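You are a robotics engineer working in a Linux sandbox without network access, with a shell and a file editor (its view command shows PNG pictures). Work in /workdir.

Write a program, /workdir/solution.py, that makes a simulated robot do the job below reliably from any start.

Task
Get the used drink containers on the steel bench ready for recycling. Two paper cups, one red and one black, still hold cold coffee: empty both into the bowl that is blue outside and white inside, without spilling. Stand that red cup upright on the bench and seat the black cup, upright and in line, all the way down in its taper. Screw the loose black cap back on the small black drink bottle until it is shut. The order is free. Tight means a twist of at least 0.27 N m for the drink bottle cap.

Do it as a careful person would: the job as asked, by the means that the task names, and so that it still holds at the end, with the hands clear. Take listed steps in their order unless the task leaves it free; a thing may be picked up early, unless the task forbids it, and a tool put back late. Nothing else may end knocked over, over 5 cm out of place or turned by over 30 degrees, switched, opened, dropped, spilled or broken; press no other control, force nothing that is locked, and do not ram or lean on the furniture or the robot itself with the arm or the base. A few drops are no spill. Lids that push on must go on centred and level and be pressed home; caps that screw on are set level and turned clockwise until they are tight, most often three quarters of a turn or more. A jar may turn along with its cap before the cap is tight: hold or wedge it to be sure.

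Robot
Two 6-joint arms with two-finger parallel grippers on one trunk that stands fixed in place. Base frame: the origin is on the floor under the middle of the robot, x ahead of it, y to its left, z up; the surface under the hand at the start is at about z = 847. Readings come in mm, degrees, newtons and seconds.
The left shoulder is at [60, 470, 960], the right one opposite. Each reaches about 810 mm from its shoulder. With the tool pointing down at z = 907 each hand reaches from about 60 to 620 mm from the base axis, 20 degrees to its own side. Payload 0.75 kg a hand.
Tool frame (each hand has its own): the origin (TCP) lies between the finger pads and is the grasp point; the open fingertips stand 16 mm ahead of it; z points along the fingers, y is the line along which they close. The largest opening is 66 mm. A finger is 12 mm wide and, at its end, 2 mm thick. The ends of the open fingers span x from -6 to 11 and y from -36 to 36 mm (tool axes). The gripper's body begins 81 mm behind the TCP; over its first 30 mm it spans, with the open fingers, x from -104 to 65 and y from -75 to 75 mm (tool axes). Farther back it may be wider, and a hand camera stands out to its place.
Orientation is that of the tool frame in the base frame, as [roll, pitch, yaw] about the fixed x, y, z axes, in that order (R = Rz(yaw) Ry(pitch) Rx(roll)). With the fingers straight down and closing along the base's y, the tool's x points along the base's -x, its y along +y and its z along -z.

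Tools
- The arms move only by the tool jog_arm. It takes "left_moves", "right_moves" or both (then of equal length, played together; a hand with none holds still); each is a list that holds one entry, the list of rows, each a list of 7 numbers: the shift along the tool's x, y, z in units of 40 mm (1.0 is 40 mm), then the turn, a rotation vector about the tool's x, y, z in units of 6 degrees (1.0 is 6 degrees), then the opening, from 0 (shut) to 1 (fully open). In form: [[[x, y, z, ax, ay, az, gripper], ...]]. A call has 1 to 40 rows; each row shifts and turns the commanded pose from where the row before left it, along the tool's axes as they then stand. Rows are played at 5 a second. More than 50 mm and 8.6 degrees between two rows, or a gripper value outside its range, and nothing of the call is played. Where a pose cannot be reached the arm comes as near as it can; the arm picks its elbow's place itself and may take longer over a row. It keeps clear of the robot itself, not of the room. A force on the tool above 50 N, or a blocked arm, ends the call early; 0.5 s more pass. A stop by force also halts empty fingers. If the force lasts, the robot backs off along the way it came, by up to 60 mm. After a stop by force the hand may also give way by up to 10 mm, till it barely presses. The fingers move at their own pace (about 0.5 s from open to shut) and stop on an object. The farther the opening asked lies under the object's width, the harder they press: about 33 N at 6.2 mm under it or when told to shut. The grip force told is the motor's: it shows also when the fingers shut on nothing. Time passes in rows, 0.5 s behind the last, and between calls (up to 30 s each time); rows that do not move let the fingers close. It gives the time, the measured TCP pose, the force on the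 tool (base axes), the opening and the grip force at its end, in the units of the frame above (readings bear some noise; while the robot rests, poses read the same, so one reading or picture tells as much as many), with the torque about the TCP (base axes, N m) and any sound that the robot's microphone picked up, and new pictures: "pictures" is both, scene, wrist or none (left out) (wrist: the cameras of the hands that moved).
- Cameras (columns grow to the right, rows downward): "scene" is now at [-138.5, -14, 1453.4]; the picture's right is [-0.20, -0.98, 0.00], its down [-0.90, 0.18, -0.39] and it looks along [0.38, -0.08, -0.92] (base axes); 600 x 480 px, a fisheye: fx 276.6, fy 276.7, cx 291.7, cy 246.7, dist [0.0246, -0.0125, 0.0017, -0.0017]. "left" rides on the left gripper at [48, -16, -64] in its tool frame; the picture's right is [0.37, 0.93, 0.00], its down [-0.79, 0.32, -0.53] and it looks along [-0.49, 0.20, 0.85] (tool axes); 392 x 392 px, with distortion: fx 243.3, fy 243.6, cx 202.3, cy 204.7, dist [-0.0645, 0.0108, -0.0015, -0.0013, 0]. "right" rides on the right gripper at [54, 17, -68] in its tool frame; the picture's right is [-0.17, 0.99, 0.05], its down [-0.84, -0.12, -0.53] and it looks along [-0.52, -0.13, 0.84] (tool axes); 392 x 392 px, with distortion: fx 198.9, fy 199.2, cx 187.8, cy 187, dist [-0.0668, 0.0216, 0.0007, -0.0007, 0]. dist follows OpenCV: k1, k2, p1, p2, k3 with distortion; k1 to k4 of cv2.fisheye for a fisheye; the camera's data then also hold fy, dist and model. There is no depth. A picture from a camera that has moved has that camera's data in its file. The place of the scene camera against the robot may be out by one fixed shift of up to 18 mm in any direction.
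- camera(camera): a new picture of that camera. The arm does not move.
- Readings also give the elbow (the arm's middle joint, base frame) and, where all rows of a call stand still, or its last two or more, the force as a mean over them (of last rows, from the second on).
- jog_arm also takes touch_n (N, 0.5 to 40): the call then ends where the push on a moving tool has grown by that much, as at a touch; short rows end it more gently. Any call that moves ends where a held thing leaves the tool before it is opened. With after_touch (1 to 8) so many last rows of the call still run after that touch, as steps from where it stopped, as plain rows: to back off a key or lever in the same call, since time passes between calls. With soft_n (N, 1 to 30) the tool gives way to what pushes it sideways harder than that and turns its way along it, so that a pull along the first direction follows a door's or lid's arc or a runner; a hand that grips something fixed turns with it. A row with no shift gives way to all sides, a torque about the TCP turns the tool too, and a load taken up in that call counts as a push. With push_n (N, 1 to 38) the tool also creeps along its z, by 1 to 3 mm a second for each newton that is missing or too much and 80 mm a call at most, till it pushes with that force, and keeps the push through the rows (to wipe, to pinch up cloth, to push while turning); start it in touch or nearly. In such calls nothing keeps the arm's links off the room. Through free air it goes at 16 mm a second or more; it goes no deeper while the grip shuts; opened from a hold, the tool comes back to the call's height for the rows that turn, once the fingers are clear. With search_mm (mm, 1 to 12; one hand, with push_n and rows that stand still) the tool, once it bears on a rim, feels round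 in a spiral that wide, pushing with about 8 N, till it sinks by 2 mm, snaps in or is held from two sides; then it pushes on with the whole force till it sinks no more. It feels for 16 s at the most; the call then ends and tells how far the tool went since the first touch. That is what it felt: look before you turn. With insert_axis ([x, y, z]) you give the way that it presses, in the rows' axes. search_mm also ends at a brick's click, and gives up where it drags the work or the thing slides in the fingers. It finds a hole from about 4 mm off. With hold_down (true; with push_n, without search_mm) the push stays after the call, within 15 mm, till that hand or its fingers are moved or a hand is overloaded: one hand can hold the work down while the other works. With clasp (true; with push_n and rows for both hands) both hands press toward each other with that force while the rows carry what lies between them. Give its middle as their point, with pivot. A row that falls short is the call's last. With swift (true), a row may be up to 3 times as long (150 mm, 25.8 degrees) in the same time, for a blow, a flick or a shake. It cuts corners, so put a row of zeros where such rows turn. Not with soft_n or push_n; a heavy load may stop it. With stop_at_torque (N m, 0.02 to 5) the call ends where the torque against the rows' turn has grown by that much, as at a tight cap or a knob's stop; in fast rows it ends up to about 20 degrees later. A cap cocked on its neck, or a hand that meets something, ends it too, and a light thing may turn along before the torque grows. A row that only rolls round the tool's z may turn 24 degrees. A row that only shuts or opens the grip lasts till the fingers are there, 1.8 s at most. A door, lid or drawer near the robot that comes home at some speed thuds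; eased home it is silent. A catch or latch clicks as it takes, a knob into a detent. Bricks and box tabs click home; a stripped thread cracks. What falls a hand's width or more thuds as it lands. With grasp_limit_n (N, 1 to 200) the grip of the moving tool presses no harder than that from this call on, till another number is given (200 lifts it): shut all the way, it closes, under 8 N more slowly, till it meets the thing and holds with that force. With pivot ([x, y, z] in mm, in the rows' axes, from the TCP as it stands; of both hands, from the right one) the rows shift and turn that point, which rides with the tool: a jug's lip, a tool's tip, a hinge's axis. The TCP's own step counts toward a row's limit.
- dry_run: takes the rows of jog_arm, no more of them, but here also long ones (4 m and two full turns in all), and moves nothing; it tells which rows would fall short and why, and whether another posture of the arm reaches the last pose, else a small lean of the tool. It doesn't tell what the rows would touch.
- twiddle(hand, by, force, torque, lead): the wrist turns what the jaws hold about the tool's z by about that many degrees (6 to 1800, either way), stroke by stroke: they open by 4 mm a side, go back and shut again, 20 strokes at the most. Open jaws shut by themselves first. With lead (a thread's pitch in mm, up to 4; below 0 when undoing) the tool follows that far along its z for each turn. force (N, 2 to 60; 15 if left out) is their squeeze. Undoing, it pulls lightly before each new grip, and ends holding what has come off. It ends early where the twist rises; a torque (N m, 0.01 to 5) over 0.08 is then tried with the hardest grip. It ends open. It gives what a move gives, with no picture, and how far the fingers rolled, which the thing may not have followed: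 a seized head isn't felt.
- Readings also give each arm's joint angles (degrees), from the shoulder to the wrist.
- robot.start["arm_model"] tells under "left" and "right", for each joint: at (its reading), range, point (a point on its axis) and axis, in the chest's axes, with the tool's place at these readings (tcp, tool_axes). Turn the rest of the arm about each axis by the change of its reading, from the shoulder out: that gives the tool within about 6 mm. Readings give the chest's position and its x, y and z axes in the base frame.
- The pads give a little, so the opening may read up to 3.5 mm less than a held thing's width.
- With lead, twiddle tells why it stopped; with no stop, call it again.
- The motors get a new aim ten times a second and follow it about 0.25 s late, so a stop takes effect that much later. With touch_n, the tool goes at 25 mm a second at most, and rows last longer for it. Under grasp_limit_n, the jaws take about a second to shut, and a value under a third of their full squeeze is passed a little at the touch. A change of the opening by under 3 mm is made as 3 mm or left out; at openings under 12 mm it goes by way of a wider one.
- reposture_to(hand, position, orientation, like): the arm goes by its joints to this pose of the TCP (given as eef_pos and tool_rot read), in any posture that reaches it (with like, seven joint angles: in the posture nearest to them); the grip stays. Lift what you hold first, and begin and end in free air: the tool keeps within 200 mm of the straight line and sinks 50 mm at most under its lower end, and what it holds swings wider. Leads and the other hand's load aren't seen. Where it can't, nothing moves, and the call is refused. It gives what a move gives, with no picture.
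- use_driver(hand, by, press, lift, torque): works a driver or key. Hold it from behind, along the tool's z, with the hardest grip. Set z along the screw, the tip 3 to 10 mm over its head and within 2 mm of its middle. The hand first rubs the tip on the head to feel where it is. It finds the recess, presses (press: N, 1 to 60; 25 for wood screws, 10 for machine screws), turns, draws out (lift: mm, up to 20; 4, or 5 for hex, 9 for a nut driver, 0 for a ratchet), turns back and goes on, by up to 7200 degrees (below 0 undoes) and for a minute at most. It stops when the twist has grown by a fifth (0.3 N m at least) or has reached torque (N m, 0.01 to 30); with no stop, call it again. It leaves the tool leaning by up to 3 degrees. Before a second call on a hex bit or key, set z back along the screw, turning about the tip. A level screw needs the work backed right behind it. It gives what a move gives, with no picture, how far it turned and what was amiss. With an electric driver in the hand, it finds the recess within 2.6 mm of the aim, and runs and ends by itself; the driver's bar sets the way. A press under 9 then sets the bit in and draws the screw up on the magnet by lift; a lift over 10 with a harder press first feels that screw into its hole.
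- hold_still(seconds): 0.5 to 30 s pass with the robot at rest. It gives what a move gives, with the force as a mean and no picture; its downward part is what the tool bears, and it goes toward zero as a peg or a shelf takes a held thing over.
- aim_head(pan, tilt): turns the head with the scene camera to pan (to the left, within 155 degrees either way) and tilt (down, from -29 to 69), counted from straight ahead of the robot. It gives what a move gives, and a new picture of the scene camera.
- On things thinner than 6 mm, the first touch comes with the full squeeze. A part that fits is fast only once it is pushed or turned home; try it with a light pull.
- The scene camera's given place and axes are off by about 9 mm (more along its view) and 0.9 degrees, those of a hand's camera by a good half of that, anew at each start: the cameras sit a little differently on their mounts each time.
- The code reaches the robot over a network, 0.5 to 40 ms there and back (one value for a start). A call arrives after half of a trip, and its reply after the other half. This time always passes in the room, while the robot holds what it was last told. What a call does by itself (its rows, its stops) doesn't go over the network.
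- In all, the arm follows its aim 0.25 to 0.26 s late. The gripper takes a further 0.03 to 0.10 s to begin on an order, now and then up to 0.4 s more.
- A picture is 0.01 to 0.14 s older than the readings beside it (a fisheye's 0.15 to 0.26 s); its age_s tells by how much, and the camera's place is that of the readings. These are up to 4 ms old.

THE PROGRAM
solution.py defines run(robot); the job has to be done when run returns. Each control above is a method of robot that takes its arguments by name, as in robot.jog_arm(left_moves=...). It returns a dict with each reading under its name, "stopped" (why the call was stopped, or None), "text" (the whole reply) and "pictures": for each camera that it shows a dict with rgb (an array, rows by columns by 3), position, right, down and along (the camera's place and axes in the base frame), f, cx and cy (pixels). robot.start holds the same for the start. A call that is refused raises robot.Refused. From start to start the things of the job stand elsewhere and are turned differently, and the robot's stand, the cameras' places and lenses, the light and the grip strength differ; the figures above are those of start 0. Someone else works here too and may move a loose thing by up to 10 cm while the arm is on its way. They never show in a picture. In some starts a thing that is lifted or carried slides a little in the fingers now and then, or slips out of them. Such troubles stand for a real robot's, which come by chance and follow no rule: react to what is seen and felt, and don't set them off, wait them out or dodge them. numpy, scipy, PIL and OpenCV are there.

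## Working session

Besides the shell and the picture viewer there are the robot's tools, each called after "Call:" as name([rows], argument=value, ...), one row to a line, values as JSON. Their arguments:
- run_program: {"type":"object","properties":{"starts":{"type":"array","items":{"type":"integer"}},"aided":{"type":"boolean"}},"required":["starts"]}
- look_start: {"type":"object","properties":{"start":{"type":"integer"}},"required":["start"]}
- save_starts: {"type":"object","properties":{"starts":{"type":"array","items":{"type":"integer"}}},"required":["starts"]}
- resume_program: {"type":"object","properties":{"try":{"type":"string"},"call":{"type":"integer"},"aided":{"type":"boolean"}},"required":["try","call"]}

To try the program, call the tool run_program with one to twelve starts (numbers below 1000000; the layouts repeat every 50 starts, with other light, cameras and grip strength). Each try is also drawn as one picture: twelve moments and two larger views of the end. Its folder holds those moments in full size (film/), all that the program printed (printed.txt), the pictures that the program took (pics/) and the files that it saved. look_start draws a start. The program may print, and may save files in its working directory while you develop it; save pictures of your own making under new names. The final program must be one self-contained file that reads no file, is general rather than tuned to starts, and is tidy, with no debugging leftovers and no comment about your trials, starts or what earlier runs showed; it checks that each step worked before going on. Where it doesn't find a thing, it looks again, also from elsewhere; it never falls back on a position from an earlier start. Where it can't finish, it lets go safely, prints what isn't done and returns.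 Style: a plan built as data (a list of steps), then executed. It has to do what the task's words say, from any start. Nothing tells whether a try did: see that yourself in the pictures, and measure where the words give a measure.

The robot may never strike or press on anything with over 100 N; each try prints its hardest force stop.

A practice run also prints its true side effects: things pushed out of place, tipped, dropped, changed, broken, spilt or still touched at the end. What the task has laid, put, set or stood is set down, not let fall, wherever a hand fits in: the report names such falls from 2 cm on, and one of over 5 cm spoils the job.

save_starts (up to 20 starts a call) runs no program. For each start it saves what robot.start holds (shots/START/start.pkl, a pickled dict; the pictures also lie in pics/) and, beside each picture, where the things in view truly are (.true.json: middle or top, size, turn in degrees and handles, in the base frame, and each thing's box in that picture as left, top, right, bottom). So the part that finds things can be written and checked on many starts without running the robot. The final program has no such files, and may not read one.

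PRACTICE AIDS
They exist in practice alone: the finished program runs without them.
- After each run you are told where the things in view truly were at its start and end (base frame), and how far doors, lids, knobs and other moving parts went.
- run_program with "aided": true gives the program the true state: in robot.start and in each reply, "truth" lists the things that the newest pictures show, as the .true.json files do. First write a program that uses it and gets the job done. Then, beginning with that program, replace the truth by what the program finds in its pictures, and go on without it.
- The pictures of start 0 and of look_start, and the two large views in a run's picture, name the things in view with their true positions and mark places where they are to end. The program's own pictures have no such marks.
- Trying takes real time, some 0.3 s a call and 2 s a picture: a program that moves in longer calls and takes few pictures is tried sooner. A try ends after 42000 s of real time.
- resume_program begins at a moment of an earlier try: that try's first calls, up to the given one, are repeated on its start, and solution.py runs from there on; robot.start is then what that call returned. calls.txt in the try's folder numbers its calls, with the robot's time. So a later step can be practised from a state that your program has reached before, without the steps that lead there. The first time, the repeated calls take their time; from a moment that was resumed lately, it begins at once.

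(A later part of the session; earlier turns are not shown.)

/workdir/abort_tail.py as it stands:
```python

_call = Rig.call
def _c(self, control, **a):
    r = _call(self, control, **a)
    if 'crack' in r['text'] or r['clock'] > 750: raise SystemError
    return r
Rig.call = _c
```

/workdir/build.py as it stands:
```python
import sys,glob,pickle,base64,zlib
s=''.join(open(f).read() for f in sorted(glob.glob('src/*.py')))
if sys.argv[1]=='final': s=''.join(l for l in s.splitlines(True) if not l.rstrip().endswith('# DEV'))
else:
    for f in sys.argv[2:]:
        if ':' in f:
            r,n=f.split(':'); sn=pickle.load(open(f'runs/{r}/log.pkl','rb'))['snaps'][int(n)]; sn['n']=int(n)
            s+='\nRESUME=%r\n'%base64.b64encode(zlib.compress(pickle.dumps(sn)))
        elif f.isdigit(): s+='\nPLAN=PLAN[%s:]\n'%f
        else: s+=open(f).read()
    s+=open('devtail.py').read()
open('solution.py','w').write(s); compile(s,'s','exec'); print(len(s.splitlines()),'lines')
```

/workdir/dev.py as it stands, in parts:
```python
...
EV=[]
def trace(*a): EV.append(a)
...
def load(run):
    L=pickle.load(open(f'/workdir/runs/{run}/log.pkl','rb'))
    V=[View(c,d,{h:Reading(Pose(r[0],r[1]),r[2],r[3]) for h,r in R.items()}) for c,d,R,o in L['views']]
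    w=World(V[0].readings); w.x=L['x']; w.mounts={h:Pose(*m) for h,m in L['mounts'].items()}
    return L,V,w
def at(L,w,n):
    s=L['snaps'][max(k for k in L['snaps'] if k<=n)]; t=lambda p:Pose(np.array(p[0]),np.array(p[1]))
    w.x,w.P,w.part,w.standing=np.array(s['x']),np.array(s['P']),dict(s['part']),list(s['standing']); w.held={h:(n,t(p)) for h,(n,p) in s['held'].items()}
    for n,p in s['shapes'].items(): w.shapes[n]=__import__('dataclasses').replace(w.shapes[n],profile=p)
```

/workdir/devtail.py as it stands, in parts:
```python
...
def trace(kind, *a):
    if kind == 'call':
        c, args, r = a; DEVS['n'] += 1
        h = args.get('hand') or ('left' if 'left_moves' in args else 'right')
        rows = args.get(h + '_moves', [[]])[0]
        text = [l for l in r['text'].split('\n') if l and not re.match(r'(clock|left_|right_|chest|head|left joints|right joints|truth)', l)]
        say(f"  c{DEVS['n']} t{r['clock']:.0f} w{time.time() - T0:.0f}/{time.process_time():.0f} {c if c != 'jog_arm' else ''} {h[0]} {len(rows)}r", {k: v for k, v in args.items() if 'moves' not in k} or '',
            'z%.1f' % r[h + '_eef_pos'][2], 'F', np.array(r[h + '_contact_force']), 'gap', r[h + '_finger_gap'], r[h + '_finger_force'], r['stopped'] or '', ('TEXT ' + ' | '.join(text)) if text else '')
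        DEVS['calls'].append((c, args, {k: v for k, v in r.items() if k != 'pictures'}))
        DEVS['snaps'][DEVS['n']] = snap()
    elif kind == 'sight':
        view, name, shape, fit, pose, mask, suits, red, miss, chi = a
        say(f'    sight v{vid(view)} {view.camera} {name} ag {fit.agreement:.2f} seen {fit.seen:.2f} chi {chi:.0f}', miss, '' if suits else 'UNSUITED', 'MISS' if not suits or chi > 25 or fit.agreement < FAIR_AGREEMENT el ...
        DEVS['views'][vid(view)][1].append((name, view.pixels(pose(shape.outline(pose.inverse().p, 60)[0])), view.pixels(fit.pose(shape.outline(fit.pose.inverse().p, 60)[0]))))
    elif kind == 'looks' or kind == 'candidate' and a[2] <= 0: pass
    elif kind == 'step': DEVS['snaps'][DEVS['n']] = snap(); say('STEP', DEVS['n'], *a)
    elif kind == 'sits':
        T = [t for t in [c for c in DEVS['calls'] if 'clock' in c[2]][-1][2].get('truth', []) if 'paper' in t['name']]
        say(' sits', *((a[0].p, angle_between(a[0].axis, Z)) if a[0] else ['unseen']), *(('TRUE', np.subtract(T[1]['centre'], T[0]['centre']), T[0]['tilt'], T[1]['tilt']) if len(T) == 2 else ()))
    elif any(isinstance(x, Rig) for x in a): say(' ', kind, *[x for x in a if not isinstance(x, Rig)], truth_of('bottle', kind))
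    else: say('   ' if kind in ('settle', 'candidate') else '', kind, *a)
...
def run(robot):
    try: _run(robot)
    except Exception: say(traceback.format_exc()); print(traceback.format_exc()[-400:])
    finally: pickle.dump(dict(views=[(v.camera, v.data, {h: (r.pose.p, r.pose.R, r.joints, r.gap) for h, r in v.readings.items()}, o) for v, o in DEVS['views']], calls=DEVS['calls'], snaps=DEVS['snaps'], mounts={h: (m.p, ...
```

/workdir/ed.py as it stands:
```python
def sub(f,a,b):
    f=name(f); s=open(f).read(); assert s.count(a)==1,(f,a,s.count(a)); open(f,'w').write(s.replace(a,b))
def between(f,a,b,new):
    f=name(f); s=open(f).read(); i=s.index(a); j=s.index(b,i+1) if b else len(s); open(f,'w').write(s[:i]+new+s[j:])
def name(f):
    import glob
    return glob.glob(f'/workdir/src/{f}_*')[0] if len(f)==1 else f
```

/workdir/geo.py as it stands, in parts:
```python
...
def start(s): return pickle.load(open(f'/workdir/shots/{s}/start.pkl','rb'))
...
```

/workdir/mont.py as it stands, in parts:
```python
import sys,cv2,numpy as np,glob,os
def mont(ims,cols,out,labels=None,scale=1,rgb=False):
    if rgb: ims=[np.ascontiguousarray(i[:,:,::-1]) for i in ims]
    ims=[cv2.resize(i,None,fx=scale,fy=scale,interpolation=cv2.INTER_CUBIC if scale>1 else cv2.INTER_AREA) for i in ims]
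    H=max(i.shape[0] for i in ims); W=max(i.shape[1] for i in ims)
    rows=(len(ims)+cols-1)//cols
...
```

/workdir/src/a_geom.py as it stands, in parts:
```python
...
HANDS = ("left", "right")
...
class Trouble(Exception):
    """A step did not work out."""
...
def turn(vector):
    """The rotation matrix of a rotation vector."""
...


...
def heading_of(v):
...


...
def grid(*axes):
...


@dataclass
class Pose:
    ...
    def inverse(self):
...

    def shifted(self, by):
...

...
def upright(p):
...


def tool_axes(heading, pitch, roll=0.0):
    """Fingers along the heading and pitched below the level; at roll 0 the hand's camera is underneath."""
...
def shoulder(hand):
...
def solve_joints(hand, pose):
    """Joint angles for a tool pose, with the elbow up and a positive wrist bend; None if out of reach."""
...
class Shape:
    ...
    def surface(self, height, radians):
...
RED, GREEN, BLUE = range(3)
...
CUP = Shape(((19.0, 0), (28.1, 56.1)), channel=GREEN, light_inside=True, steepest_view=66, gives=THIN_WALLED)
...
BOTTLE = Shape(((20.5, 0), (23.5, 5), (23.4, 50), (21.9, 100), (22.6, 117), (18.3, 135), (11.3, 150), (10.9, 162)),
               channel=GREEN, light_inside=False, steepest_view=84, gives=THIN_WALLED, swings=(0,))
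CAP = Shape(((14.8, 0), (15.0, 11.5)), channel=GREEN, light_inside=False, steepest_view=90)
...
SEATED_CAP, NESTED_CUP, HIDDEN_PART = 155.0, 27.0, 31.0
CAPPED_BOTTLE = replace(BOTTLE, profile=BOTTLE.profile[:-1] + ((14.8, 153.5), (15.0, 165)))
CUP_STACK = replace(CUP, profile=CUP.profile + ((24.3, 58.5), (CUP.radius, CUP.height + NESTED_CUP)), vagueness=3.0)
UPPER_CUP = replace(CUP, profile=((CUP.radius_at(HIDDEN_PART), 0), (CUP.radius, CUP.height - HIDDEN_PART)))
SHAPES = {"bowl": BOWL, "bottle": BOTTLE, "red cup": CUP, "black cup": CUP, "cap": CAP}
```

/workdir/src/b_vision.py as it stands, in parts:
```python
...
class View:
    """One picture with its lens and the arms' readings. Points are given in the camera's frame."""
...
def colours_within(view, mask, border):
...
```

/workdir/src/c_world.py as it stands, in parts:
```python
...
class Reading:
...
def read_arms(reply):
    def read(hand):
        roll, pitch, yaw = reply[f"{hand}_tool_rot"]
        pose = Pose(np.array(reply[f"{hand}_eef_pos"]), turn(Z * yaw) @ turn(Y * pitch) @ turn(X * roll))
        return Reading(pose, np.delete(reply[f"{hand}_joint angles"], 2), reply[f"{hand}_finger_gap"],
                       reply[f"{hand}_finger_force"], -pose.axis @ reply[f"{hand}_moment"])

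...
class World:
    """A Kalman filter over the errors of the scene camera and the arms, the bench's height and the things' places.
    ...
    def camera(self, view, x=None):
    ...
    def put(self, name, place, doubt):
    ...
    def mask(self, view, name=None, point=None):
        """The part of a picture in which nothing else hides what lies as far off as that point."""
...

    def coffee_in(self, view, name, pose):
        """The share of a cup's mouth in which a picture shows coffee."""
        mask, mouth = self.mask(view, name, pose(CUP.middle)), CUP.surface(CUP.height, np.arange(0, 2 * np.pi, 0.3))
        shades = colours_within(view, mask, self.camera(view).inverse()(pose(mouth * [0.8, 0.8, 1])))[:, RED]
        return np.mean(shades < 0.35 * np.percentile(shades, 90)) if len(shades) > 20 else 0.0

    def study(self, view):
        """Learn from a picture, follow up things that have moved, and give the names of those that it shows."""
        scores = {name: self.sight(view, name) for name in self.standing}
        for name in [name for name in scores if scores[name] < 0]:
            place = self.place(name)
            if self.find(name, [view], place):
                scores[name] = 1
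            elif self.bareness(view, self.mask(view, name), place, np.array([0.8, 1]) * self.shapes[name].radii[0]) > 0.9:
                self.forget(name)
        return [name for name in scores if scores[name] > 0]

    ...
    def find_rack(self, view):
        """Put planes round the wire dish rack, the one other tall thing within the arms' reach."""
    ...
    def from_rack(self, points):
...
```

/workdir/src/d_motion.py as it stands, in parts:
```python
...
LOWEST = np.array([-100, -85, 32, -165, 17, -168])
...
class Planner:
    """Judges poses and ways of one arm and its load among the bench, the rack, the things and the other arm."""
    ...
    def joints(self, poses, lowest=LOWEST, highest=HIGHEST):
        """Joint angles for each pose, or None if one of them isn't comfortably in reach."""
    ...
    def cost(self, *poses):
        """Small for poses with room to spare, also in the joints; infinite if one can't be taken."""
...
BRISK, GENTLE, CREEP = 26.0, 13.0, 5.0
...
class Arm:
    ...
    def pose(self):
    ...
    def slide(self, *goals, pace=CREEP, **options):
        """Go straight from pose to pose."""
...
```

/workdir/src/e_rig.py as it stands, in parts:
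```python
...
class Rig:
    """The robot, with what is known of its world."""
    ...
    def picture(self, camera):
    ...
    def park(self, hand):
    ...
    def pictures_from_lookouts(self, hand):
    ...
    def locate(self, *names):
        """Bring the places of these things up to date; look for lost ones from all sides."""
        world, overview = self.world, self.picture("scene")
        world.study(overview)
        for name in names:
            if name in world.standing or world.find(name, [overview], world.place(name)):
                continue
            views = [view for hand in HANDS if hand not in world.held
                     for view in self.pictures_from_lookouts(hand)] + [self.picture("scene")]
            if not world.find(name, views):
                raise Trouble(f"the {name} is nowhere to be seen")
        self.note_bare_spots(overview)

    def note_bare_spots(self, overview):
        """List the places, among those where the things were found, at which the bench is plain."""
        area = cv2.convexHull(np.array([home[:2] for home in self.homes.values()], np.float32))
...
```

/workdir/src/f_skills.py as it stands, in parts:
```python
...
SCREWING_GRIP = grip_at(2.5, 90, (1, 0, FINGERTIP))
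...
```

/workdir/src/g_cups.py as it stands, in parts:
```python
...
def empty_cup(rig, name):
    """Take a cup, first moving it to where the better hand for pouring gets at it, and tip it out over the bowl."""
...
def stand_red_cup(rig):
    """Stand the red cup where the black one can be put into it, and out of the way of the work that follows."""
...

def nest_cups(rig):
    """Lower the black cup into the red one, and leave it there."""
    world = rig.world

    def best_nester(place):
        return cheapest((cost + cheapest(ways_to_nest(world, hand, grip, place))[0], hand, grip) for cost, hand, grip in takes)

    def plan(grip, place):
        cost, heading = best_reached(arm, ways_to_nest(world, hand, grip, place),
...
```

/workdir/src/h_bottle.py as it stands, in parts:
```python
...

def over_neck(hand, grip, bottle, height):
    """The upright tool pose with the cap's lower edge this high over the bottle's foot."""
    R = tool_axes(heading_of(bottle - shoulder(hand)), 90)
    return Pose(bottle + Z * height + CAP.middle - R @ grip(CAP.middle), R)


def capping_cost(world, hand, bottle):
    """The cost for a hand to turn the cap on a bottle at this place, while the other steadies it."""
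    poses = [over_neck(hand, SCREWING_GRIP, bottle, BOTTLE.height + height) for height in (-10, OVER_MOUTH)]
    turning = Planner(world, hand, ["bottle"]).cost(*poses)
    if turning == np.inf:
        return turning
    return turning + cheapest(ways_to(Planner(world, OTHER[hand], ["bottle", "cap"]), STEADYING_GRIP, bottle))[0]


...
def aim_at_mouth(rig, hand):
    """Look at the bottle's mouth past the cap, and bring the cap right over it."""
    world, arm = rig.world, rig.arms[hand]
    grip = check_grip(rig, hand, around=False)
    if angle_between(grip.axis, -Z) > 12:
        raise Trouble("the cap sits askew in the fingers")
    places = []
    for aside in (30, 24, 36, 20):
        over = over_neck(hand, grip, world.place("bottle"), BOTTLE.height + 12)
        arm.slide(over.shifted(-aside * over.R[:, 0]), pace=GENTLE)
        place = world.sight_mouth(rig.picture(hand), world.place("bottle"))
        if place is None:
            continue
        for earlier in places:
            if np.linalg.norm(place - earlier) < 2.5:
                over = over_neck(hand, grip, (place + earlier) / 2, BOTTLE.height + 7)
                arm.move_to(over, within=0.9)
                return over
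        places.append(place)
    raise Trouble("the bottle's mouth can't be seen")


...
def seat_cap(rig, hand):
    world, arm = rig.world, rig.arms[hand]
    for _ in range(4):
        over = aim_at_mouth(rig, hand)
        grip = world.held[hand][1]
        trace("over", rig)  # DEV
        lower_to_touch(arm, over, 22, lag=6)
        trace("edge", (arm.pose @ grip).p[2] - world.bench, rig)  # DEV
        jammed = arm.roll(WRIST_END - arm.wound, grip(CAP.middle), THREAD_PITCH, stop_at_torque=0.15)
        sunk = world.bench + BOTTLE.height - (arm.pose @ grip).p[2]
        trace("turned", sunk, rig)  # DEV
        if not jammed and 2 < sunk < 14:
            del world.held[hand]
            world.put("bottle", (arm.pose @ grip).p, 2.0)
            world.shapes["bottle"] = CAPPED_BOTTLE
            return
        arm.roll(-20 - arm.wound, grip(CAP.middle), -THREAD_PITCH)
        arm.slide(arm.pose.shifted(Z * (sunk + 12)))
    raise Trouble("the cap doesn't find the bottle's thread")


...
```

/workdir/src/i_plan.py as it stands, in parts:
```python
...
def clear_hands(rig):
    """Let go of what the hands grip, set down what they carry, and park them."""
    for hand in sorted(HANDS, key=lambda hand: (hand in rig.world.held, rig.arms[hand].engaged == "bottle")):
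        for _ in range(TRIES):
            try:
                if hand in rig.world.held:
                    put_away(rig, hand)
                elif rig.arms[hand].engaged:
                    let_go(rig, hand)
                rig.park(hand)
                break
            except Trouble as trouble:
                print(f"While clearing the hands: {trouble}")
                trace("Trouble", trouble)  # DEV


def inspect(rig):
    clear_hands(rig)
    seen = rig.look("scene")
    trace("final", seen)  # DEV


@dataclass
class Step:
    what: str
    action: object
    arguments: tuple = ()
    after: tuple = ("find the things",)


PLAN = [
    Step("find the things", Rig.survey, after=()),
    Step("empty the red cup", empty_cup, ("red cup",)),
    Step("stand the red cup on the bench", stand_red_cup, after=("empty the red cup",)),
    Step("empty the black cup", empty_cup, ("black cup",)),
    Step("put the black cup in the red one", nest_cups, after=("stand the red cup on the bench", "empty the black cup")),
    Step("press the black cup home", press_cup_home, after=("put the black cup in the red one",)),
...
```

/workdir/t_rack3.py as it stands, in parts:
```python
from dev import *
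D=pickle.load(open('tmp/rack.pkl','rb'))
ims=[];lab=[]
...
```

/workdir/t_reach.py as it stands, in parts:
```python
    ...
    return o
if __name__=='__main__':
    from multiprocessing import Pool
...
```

View /workdir/tmp/a.png

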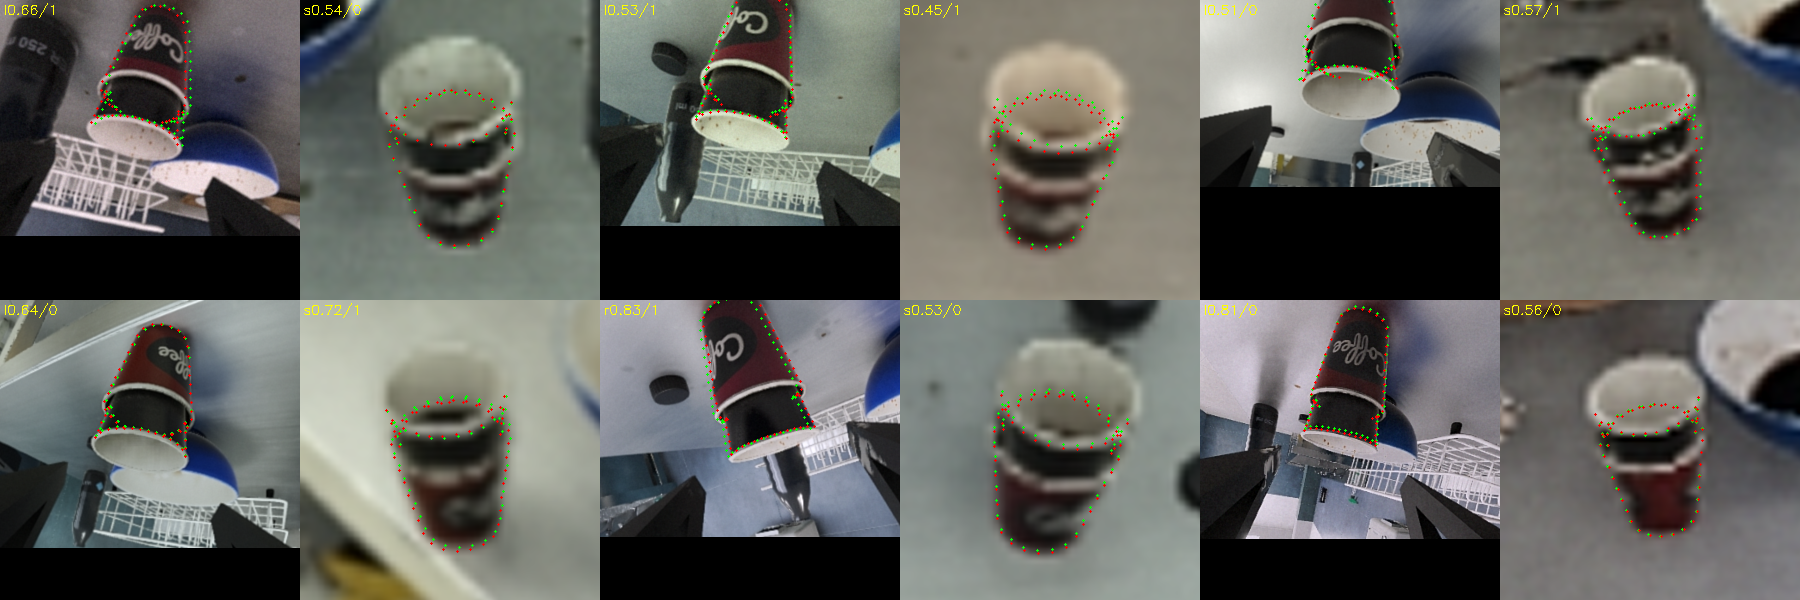

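```bash
cd /workdir && python3 - <<'E'
from ed import *
sub('a',"profile=CUP.profile + ((24.3, 58.5), (CUP.radius, CUP.height + NESTED_CUP))","profile=((19.0, 0), (27.0, 49), (25.6, 67), (CUP.radius, CUP.height + NESTED_CUP))")
E
python3 t_stack.py 021_start3 021_start4 021_start9 029_start52 016_start1 016_start8 | cut -c1-150; ls start0/pics pics; python3 - <<'E'
import json
d=json.load(open('/workdir/shots/0/pics/000_scene.true.json')); print({k:v for k,v in d.items() if k!='things'})
for t in d['things']: print(t)
E
python3 -c "
import cv2
im=cv2.imread('/workdir/start0/pics/000_scene.png'); cv2.imwrite('/workdir/tmp/b.png',cv2.resize(im,None,fx=2,fy=2,interpolation=cv2.INTER_CUBIC))"
```

```text
021_start3 l0.78/1 s0.76/0 r0.97/0 r0.81/0 r0.79/1 s0.78/0 l0.88/1 l0.88/2 s0.79/0
021_start4 l0.63/0 s0.79/1 r0.94/1 r0.89/1 r0.88/0
021_start9 l0.70/1 s0.80/0 r0.88/8 r0.82/3 s0.68/1 r0.91/1 r0.89/1 l0.79/0 l0.81/0 l0.77/0 s0.76/2
029_start52 l0.78/0 l0.86/1 l0.92/0 l0.86/0 l0.88/1 s0.89/0 r0.81/1 r0.91/1 s0.89/0 s0.89/0 s0.89/0 s0.89/0 s0.89/0 s0.89/0 s0.89/0 s0.89/0 s0.89/0 s0
016_start1 r0.89/1 s0.72/0 r0.87/0 r0.82/1 s0.78/1 r0.79U/1 r0.71/2 l0.98/3 l0.88/10 s0.79/1 l0.85/3 l0.90/11 s0.66/0 l0.88/3 l0.78/10 s0.70/1 l0.90/2
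016_start8 l0.86/0 s0.76/0 r0.91/1 s0.75/0 r0.98/0 r0.86/1 l0.84/1 r0.94/1 s0.76/0 s0.75/0 s0.76/0 l0.88/0 l0.89/1 l0.96/1 l0.92/2 s0.78/0 l0.78/0 l0.
pics:

start0/pics:
000_left.json
000_left.png
000_right.json
000_right.png
000_scene.json
000_scene.png
{'time_s': 0.0}
{'name': 'used paper cup', 'centre': [308.0, -20.0, 877.0], 'size': [57.0, 54.0, 58.0], 'yaw': 144.0, 'tilt': 0, 'foot_top_z': [847.0, 906.0], 'box': [238, 158, 264, 187]}
{'name': 'used bowl', 'centre': [492.0, 151.0, 881.0], 'size': [150.0, 148.0, 68.0], 'yaw': 179.0, 'tilt': 0, 'foot_top_z': [847.0, 915.0], 'box': [158, 111, 211, 157]}
{'name': 'steel bench top', 'top': [619.0, 475.0, 847.0], 'size': [1590.0, 736.0], 'yaw': -89.0}
{'name': 'used paper cup', 'centre': [339.0, 201.0, 877.0], 'size': [57.0, 54.0, 58.0], 'yaw': -5.0, 'tilt': 0, 'foot_top_z': [847.0, 906.0], 'box': [155, 166, 182, 196]}
{'name': 'empty drink bottle', 'centre': [569.0, -38.0, 928.0], 'size': [50.0, 50.0, 162.0], 'yaw': -125.0, 'tilt': 0, 'foot_top_z': [847.0, 1009.0], 'box': [233, 72, 258, 122]}
{'name': 'drink bottle cap', 'centre': [399.0, -126.0, 853.0], 'size': [31.0, 30.0, 12.0], 'yaw': -89.0, 'tilt': 0, 'foot_top_z': [847.0, 859.0], 'box': [280, 142, 292, 153]}
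{'name': 'used fork', 'centre': [538.0, 405.0, 858.0], 'size': [195.0, 25.0, 22.0], 'yaw': -83.0, 'tilt': 0, 'foot_top_z': [847.0, 869.0], 'handles': [[534.0, 432.0, 854.0]], 'box': [96, 140, 144, 168]}
```

View /workdir/tmp/b.png

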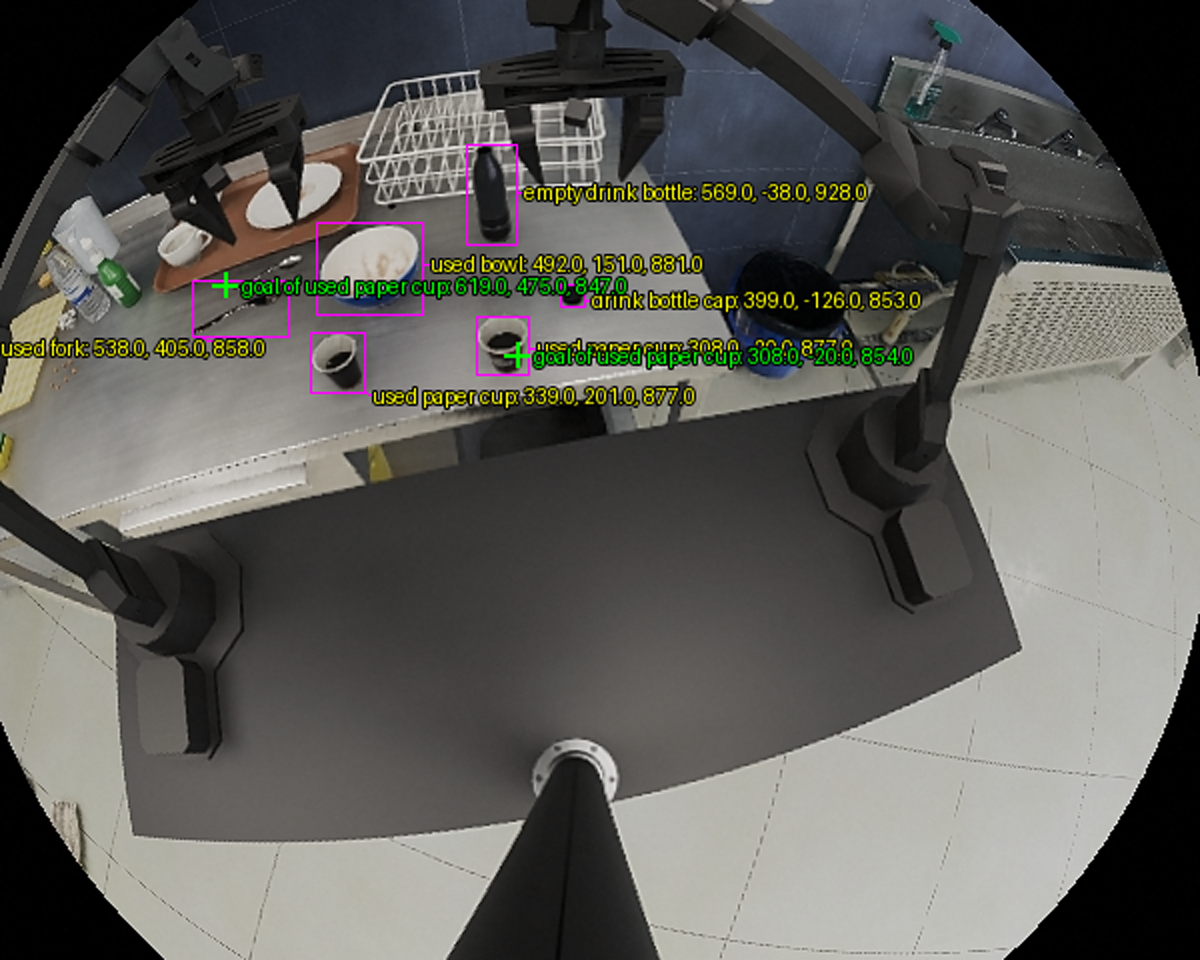

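```bash
cd /workdir && python3 - <<'E'
from ed import *
between('c','''    def coffee_in(self, view, name, pose):''','''    def study(self, view):''','''    def shows_coffee(self, view, name):
        """Whether a picture from above shows a dark pool in the mouth of a standing cup."""
        shape, place = self.shapes[name], self.place(name)
        mouth = place + shape.surface(shape.height, np.arange(0, 2 * np.pi, 0.3)) * [0.75, 0.75, 1]
        shades = colours_within(view, self.mask(view, name, place), self.camera(view).inverse()(mouth))[:, RED]
        trace("coffee", len(shades), len(shades) and np.mean(shades < 0.35 * np.percentile(shades, 90)))  # DEV
        return len(shades) > 60 and np.mean(shades < 0.35 * np.percentile(shades, 90)) > 0.15

''')
sub('e','''        """Bring the places of these things up to date; look for lost ones from all sides."""''','''        """Bring the places of these things up to date, looking for lost ones from all sides; gives the overview."""''')
sub('e','''        self.note_bare_spots(overview)

''','''        self.note_bare_spots(overview)
        return overview

''')
sub('g','''def nest_cups(rig):''','''def check_red_cup(rig):
    if rig.world.shows_coffee(rig.locate("red cup"), "red cup"):
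        empty_cup(rig, "red cup")
        stand_red_cup(rig)
        raise Trouble("there was coffee left in the red cup")


def nest_cups(rig):''')
between('i','def inspect(rig):','@dataclass','''def inspect(rig):
    """With the hands clear, see that everything stands and that no coffee is left in the upper cup."""
    clear_hands(rig)
    world, overview = rig.world, rig.picture("scene")
    unseen = set(world.standing) - set(world.study(overview))
    for hand in HANDS:
        if unseen and not rig.arms[hand].engaged:
            unseen -= {name for view in rig.pictures_from_lookouts(hand) for name in world.study(view)}
    if unseen:
        raise Trouble(f"the {min(unseen)} isn't seen to stand as it should")
    if "red cup" in world.standing and world.shows_coffee(overview, "red cup"):
        raise Trouble("coffee is left in the cups")


''')
sub('i','''    Step("empty the black cup",''','''    Step("see that the red cup is empty", check_red_cup, after=("stand the red cup on the bench",)),
    Step("empty the black cup",''')
sub('i','''after=("stand the red cup on the bench", "empty the black cup")''','''after=("see that the red cup is empty", "empty the black cup")''')
sub('i','''        except Trouble as trouble:
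            print(f"Trying''','''        except (Trouble, rig.robot.Refused) as trouble:
            print(f"Trying''')
sub('i','''            except Trouble as trouble:''','''            except (Trouble, rig.robot.Refused) as trouble:''')
E
cat > t_dry.py <<'E'
# kinematic dry run of the whole plan with perfect perception, on really surveyed worlds (tmp/rack.pkl)
from dev import *
import dev, traceback
dev.friction_lead=lambda *a:0
D={d[0][9:]:d for d in pickle.load(open('tmp/rack.pkl','rb'))}
class Fake:
    class Refused(Exception): pass
    def __init__(s,st):
        s.start=geo.start(st); R=read_arms(s.start); s.pose={h:R[h].pose for h in HANDS}; s.gap={h:66 for h in HANDS}; s.rows=0; s.calls=0; s.tw=0
    def reply(s,stop=None):
        r=dict(stopped=stop,text='')
        for h in HANDS:
            q=solve_joints(h,s.pose[h]); assert q is not None and abs(q[5])<175 and abs(q[3])<175 and q[4]<126,q
            r.update({h+'_eef_pos':s.pose[h].p,h+'_tool_rot':Rotation.from_matrix(s.pose[h].R).as_euler('xyz',degrees=True),h+'_joint angles':np.insert(q,2,0),h+'_finger_gap':s.gap[h],h+'_finger_force':3,h+'_moment':Z*.5})
        return r
    def jog_arm(s,**k):
        h='left' if 'left_moves' in k else 'right'; s.calls+=1
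        for r in k[h+'_moves'][0]:
            q0=solve_joints(h,s.pose[h]); s.pose[h]=s.pose[h]@Pose(np.array(r[:3])*40,turn(np.array(r[3:6])*6)); s.rows+=1; s.reply()
            assert np.abs(solve_joints(h,s.pose[h])-q0).max()<30,'jump'
            e=s.rig.arms[h].engaged; s.gap[h]=max(66*r[6],1.9*SHAPES[e].radius if e else 0)
        return s.reply('torque' if k.get('stop_at_torque')==.09 else None)
    def reposture_to(s,**k): return s.reply()
    hold_still=reposture_to
NB=Rig.note_bare_spots
def job(a):
    key,moved=(a.split('/')+[None])[:2]; st=int(key)%50
    EV.clear(); t=time.time(); F=Fake(st); out=[]; r,d,R,snap,rack=D[key]
    def survey(g):
        F.rig=g; W=g.world
        for h in HANDS: g.park(h)
        v=View('scene',d,{h:Reading(Pose(x[0],x[1]),x[2],x[3]) for h,x in R.items()})
        at(dict(snaps={0:snap}),W,0); g.homes={n:W.place(n) for n in SHAPES}; W.find_rack(v); NB(g,v)
        g.bare_spots+=[p for p in grid(np.arange(250,700,25),np.arange(-350,351,25),[W.bench]) if any(np.linalg.norm(p-g.homes[n])<30 for n in ('red cup','cap','bottle'))]
        if moved is not None:
            G=np.random.default_rng(st*100+int(moved)); n=list(SHAPES)[int(moved)%5]
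            for _ in range(100):
                p=W.place(n)+turn(Z*G.uniform(0,360))@X*G.uniform(50,100)
                if W.from_rack(p+Z)>SHAPES[n].radius+10 and all(np.linalg.norm(p-W.place(o))>SHAPES[o].radius+SHAPES[n].radius+15 for o in W.standing if o!=n): W.put(n,p,1); out.append(f'[{n} {(p-g.homes[n])[:2].round()}]'); break
    Rig.note_bare_spots=lambda g,o:0; PLAN[0].action=survey; Rig.picture=lambda g,c:None; World.study=lambda w,v:list(w.standing); World.sight_in_hand=lambda w,v,n,g:g
    World.sight_mouth=lambda w,v,p:p; World.sight_upper_cup=lambda w,v:upright(Z*27); World.shows_coffee=lambda *a:False
    def touch(arm,pose,most,lag=0): arm.slide(pose.shifted(-Z*{10:5,4:0,22:12}[most])); return True
    dev.lower_to_touch=touch; dev.print=lambda *a:out.append(a[0][:90]) if 'All' not in a[0] and a[0][:90] not in out else 0
    try: run(F)
    except Exception: out.append(traceback.format_exc()[-200:].replace(chr(10),' '))
    o=[f'{e[2][:3]}>{e[3][0]}({e[4][0]:.0f},{e[4][1]:.0f}) {e[1]:.1f}' if e[0]=='shift' else f'put{e[2]:.1f}' if e[0]=='put' else f'pour {e[1][0]}{e[2]:.1f}/{e[3][2]:.0f}' for e in EV if e[0]=='shift' and e[3] or e[0] in('put','pour')]
    return f'{a} {time.time()-t:.0f}s {F.rows}r '+' '.join(dict.fromkeys(o))+' '+' | '.join(out)
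if __name__=='__main__':
    from multiprocessing import Pool
    for o in Pool(2).imap(job,sys.argv[1:] or list(D)): print(o,flush=True)
E
nproc; timeout 570 python3 t_dry.py
```

```text
2
1 26s 1169r pour r1.7/50 put0.2 bot>r(350,-125) 3.1 bot>r(550,-225) 1.9 
27 38s 1084r pour l1.1/58 put0.2 bot>r(300,-75) 2.8 
8 21s 1121r pour l2.2/43 put0.4 pour l2.1/43 bot>r(450,-150) 6.4 cap>r(525,-200) 3.3 
30 53s 1236r pour l1.1/58 put0.2 bot>r(300,-75) 2.7 bot>r(525,-200) 1.9 
35 47s 1225r pour r0.9/58 put0.3 pour l1.7/50 bot>r(300,-75) 3.1 bot>r(575,-150) 2.1 
11 31s 1231r pour l1.0/58 put0.5 pour l0.9/58 bot>l(350,150) 4.0 bot>l(525,0) 2.1 
2 17s 1006r pour l1.8/50 put0.2 bot>r(400,-150) 4.2 
22 41s 1229r pour l1.1/58 put0.4 bot>r(250,-100) 2.7 bot>r(550,-225) 2.1 
3 61s 1151r pour l0.9/58 put0.5 bot>r(325,-100) 4.9 cap>r(425,-175) 2.4 
4 40s 1204r pour r1.7/50 put0.8 pour l1.1/58 bot>r(325,-100) 2.8 bot>r(450,-225) 1.9 
5 48s 1557r pour r1.5/50 put0.4 bla>l(375,125) 2.5 pour r1.5/58 bot>r(375,-75) 4.2 put0.1 bot>r(525,-200) 1.9 Trying to set the cap on the bottle: the right arm can't reach far enough | Not done: set the cap on the bottle; tighten the cap
6 41s 1039r pour l1.0/58 put0.2 cap>r(375,-175) 1.9 
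9 30s 1323r pour l2.2/43 put0.4 bot>r(400,175) 6.9 cap>r(425,75) 2.8 bot>r(675,-175) 3.0 
14 20s 1148r pour r3.1/43 put0.3 pour r2.9/43 bot>r(375,-100) 3.0 bot>r(525,-200) 1.9 
21 41s 1155r pour r1.9/50 put0.5 pour l3.4/43 bot>r(375,-100) 3.8 bot>r(500,-275) 1.9 
31 47s 1187r pour l1.8/50 put0.2 bot>r(325,-75) 3.3 bot>r(525,-200) 1.9 
32 50s 1075r pour r1.4/58 put0.3 pour l1.8/50 bot>r(300,-125) 3.1 
7 45s 1605r pour l2.7/43 put0.4 pour l2.6/43 bot>r(350,-50) 4.4 put0.2 put0.1 bot>r(575,-150) 2.1 Trying to set the cap on the bottle: the right arm can't reach far enough | Not done: set the cap on the bottle; tighten the cap
52 20s 1008r pour l1.8/50 put0.2 pour l1.7/50 bot>r(400,-150) 4.2 
59 28s 1349r pour l2.7/43 put0.8 bot>r(425,175) 7.7 cap>r(450,50) 3.1 bot>r(675,-175) 3.3 
60 28s 1204r pour r1.7/58 put0.7 pour r1.7/50 bot>r(300,-125) 3.3 bot>r(575,-175) 2.1 
62 46s 1280r pour l1.0/58 put0.3 bot>r(325,-150) 3.2 bot>r(525,-175) 1.9 
63 32s 1182r pour r1.3/58 put0.4 pour r1.2/58 bot>r(275,-75) 3.5 bot>r(600,-225) 2.2 
65 30s 1100r pour l1.1/58 put0.6 pour l1.2/58 bot>r(350,-200) 3.3 bot>r(525,-250) 1.8 
66 39s 1179r pour r2.2/43 put0.4 pour l1.8/50 bot>r(325,-125) 3.0 bot>r(600,-150) 2.0 
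67 43s 1217r pour l1.3/58 put0.8 bot>r(275,-100) 2.6 bot>r(500,-275) 2.0 
```

```bash
cd /workdir && python3 - <<'E'
from ed import *
between('h','def over_neck(','def capping_cost','''def over_neck(hand, grip, bottle, height, beyond=0.0):
    """The upright tool pose with the cap's lower edge this high over the bottle's foot, and so far beyond it."""
    R = tool_axes(heading_of(bottle - shoulder(hand)), 90)
    return Pose(bottle + Z * height + CAP.middle - R @ (grip(CAP.middle) + X * beyond), R)


''')
sub('h','''    turning = Planner(world, hand, ["bottle"]).cost(*poses)
    if turning == np.inf:
        return turning
''','''    planner = Planner(world, hand, ["bottle"])
    turning = planner.cost(*poses)
    if turning == np.inf or planner.joints([over_neck(hand, SCREWING_GRIP, bottle, BOTTLE.height, 30)]) is None:
        return np.inf
''')
sub('h','''    for aside in (30, 24, 36, 20):
        over = over_neck(hand, grip, world.place("bottle"), BOTTLE.height + 12)
        arm.slide(over.shifted(-aside * over.R[:, 0]), pace=GENTLE)
''','''    for beyond in (30, 24, 36, 20, 16, 12):
        lookout = over_neck(hand, grip, world.place("bottle"), BOTTLE.height + 12, beyond)
        if Planner(world, hand).joints([lookout], LOWEST - 6) is None:
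            continue
        arm.slide(lookout, pace=GENTLE)
''')
E
timeout 570 python3 t_dry.py 5 7 8 9 59 21 14 3 11 6 2 32
```

```text
5 51s 1177r pour r1.5/50 put0.4 bla>l(375,50) 2.3 pour r1.4/58 bot>r(400,-150) 5.5 cap>r(475,-250) 2.2 
7 36s 1215r pour l2.7/43 put0.4 pour l2.6/43 bot>r(350,-75) 4.4 bot>r(575,-150) 2.0 
8 19s 1121r pour l2.2/43 put0.4 pour l2.1/43 bot>r(450,-150) 6.4 cap>r(525,-200) 3.3 
9 29s 1323r pour l2.2/43 put0.4 bot>r(400,175) 6.9 cap>r(425,75) 2.8 bot>r(675,-175) 3.0 
59 26s 1349r pour l2.7/43 put0.8 bot>r(425,175) 7.7 cap>r(450,50) 3.1 bot>r(675,-175) 3.3 
21 42s 1155r pour r1.9/50 put0.5 pour l3.4/43 bot>r(375,-100) 3.8 bot>r(500,-275) 1.9 
14 20s 1148r pour r3.1/43 put0.3 pour r2.9/43 bot>r(375,-100) 3.0 bot>r(525,-200) 1.9 
3 55s 1151r pour l0.9/58 put0.5 bot>r(325,-100) 4.9 cap>r(425,-175) 2.4 
11 30s 1231r pour l1.0/58 put0.5 pour l0.9/58 bot>l(350,150) 4.0 bot>l(525,0) 2.1 
6 41s 1039r pour l1.0/58 put0.2 cap>r(375,-175) 1.9 
2 17s 1006r pour l1.8/50 put0.2 bot>r(400,-150) 4.2 
32 51s 1075r pour r1.4/58 put0.3 pour l1.8/50 bot>r(300,-125) 3.1 
```

```bash
cd /workdir && python3 build.py dev abort_tail.py
```

```text
1891 lines
```

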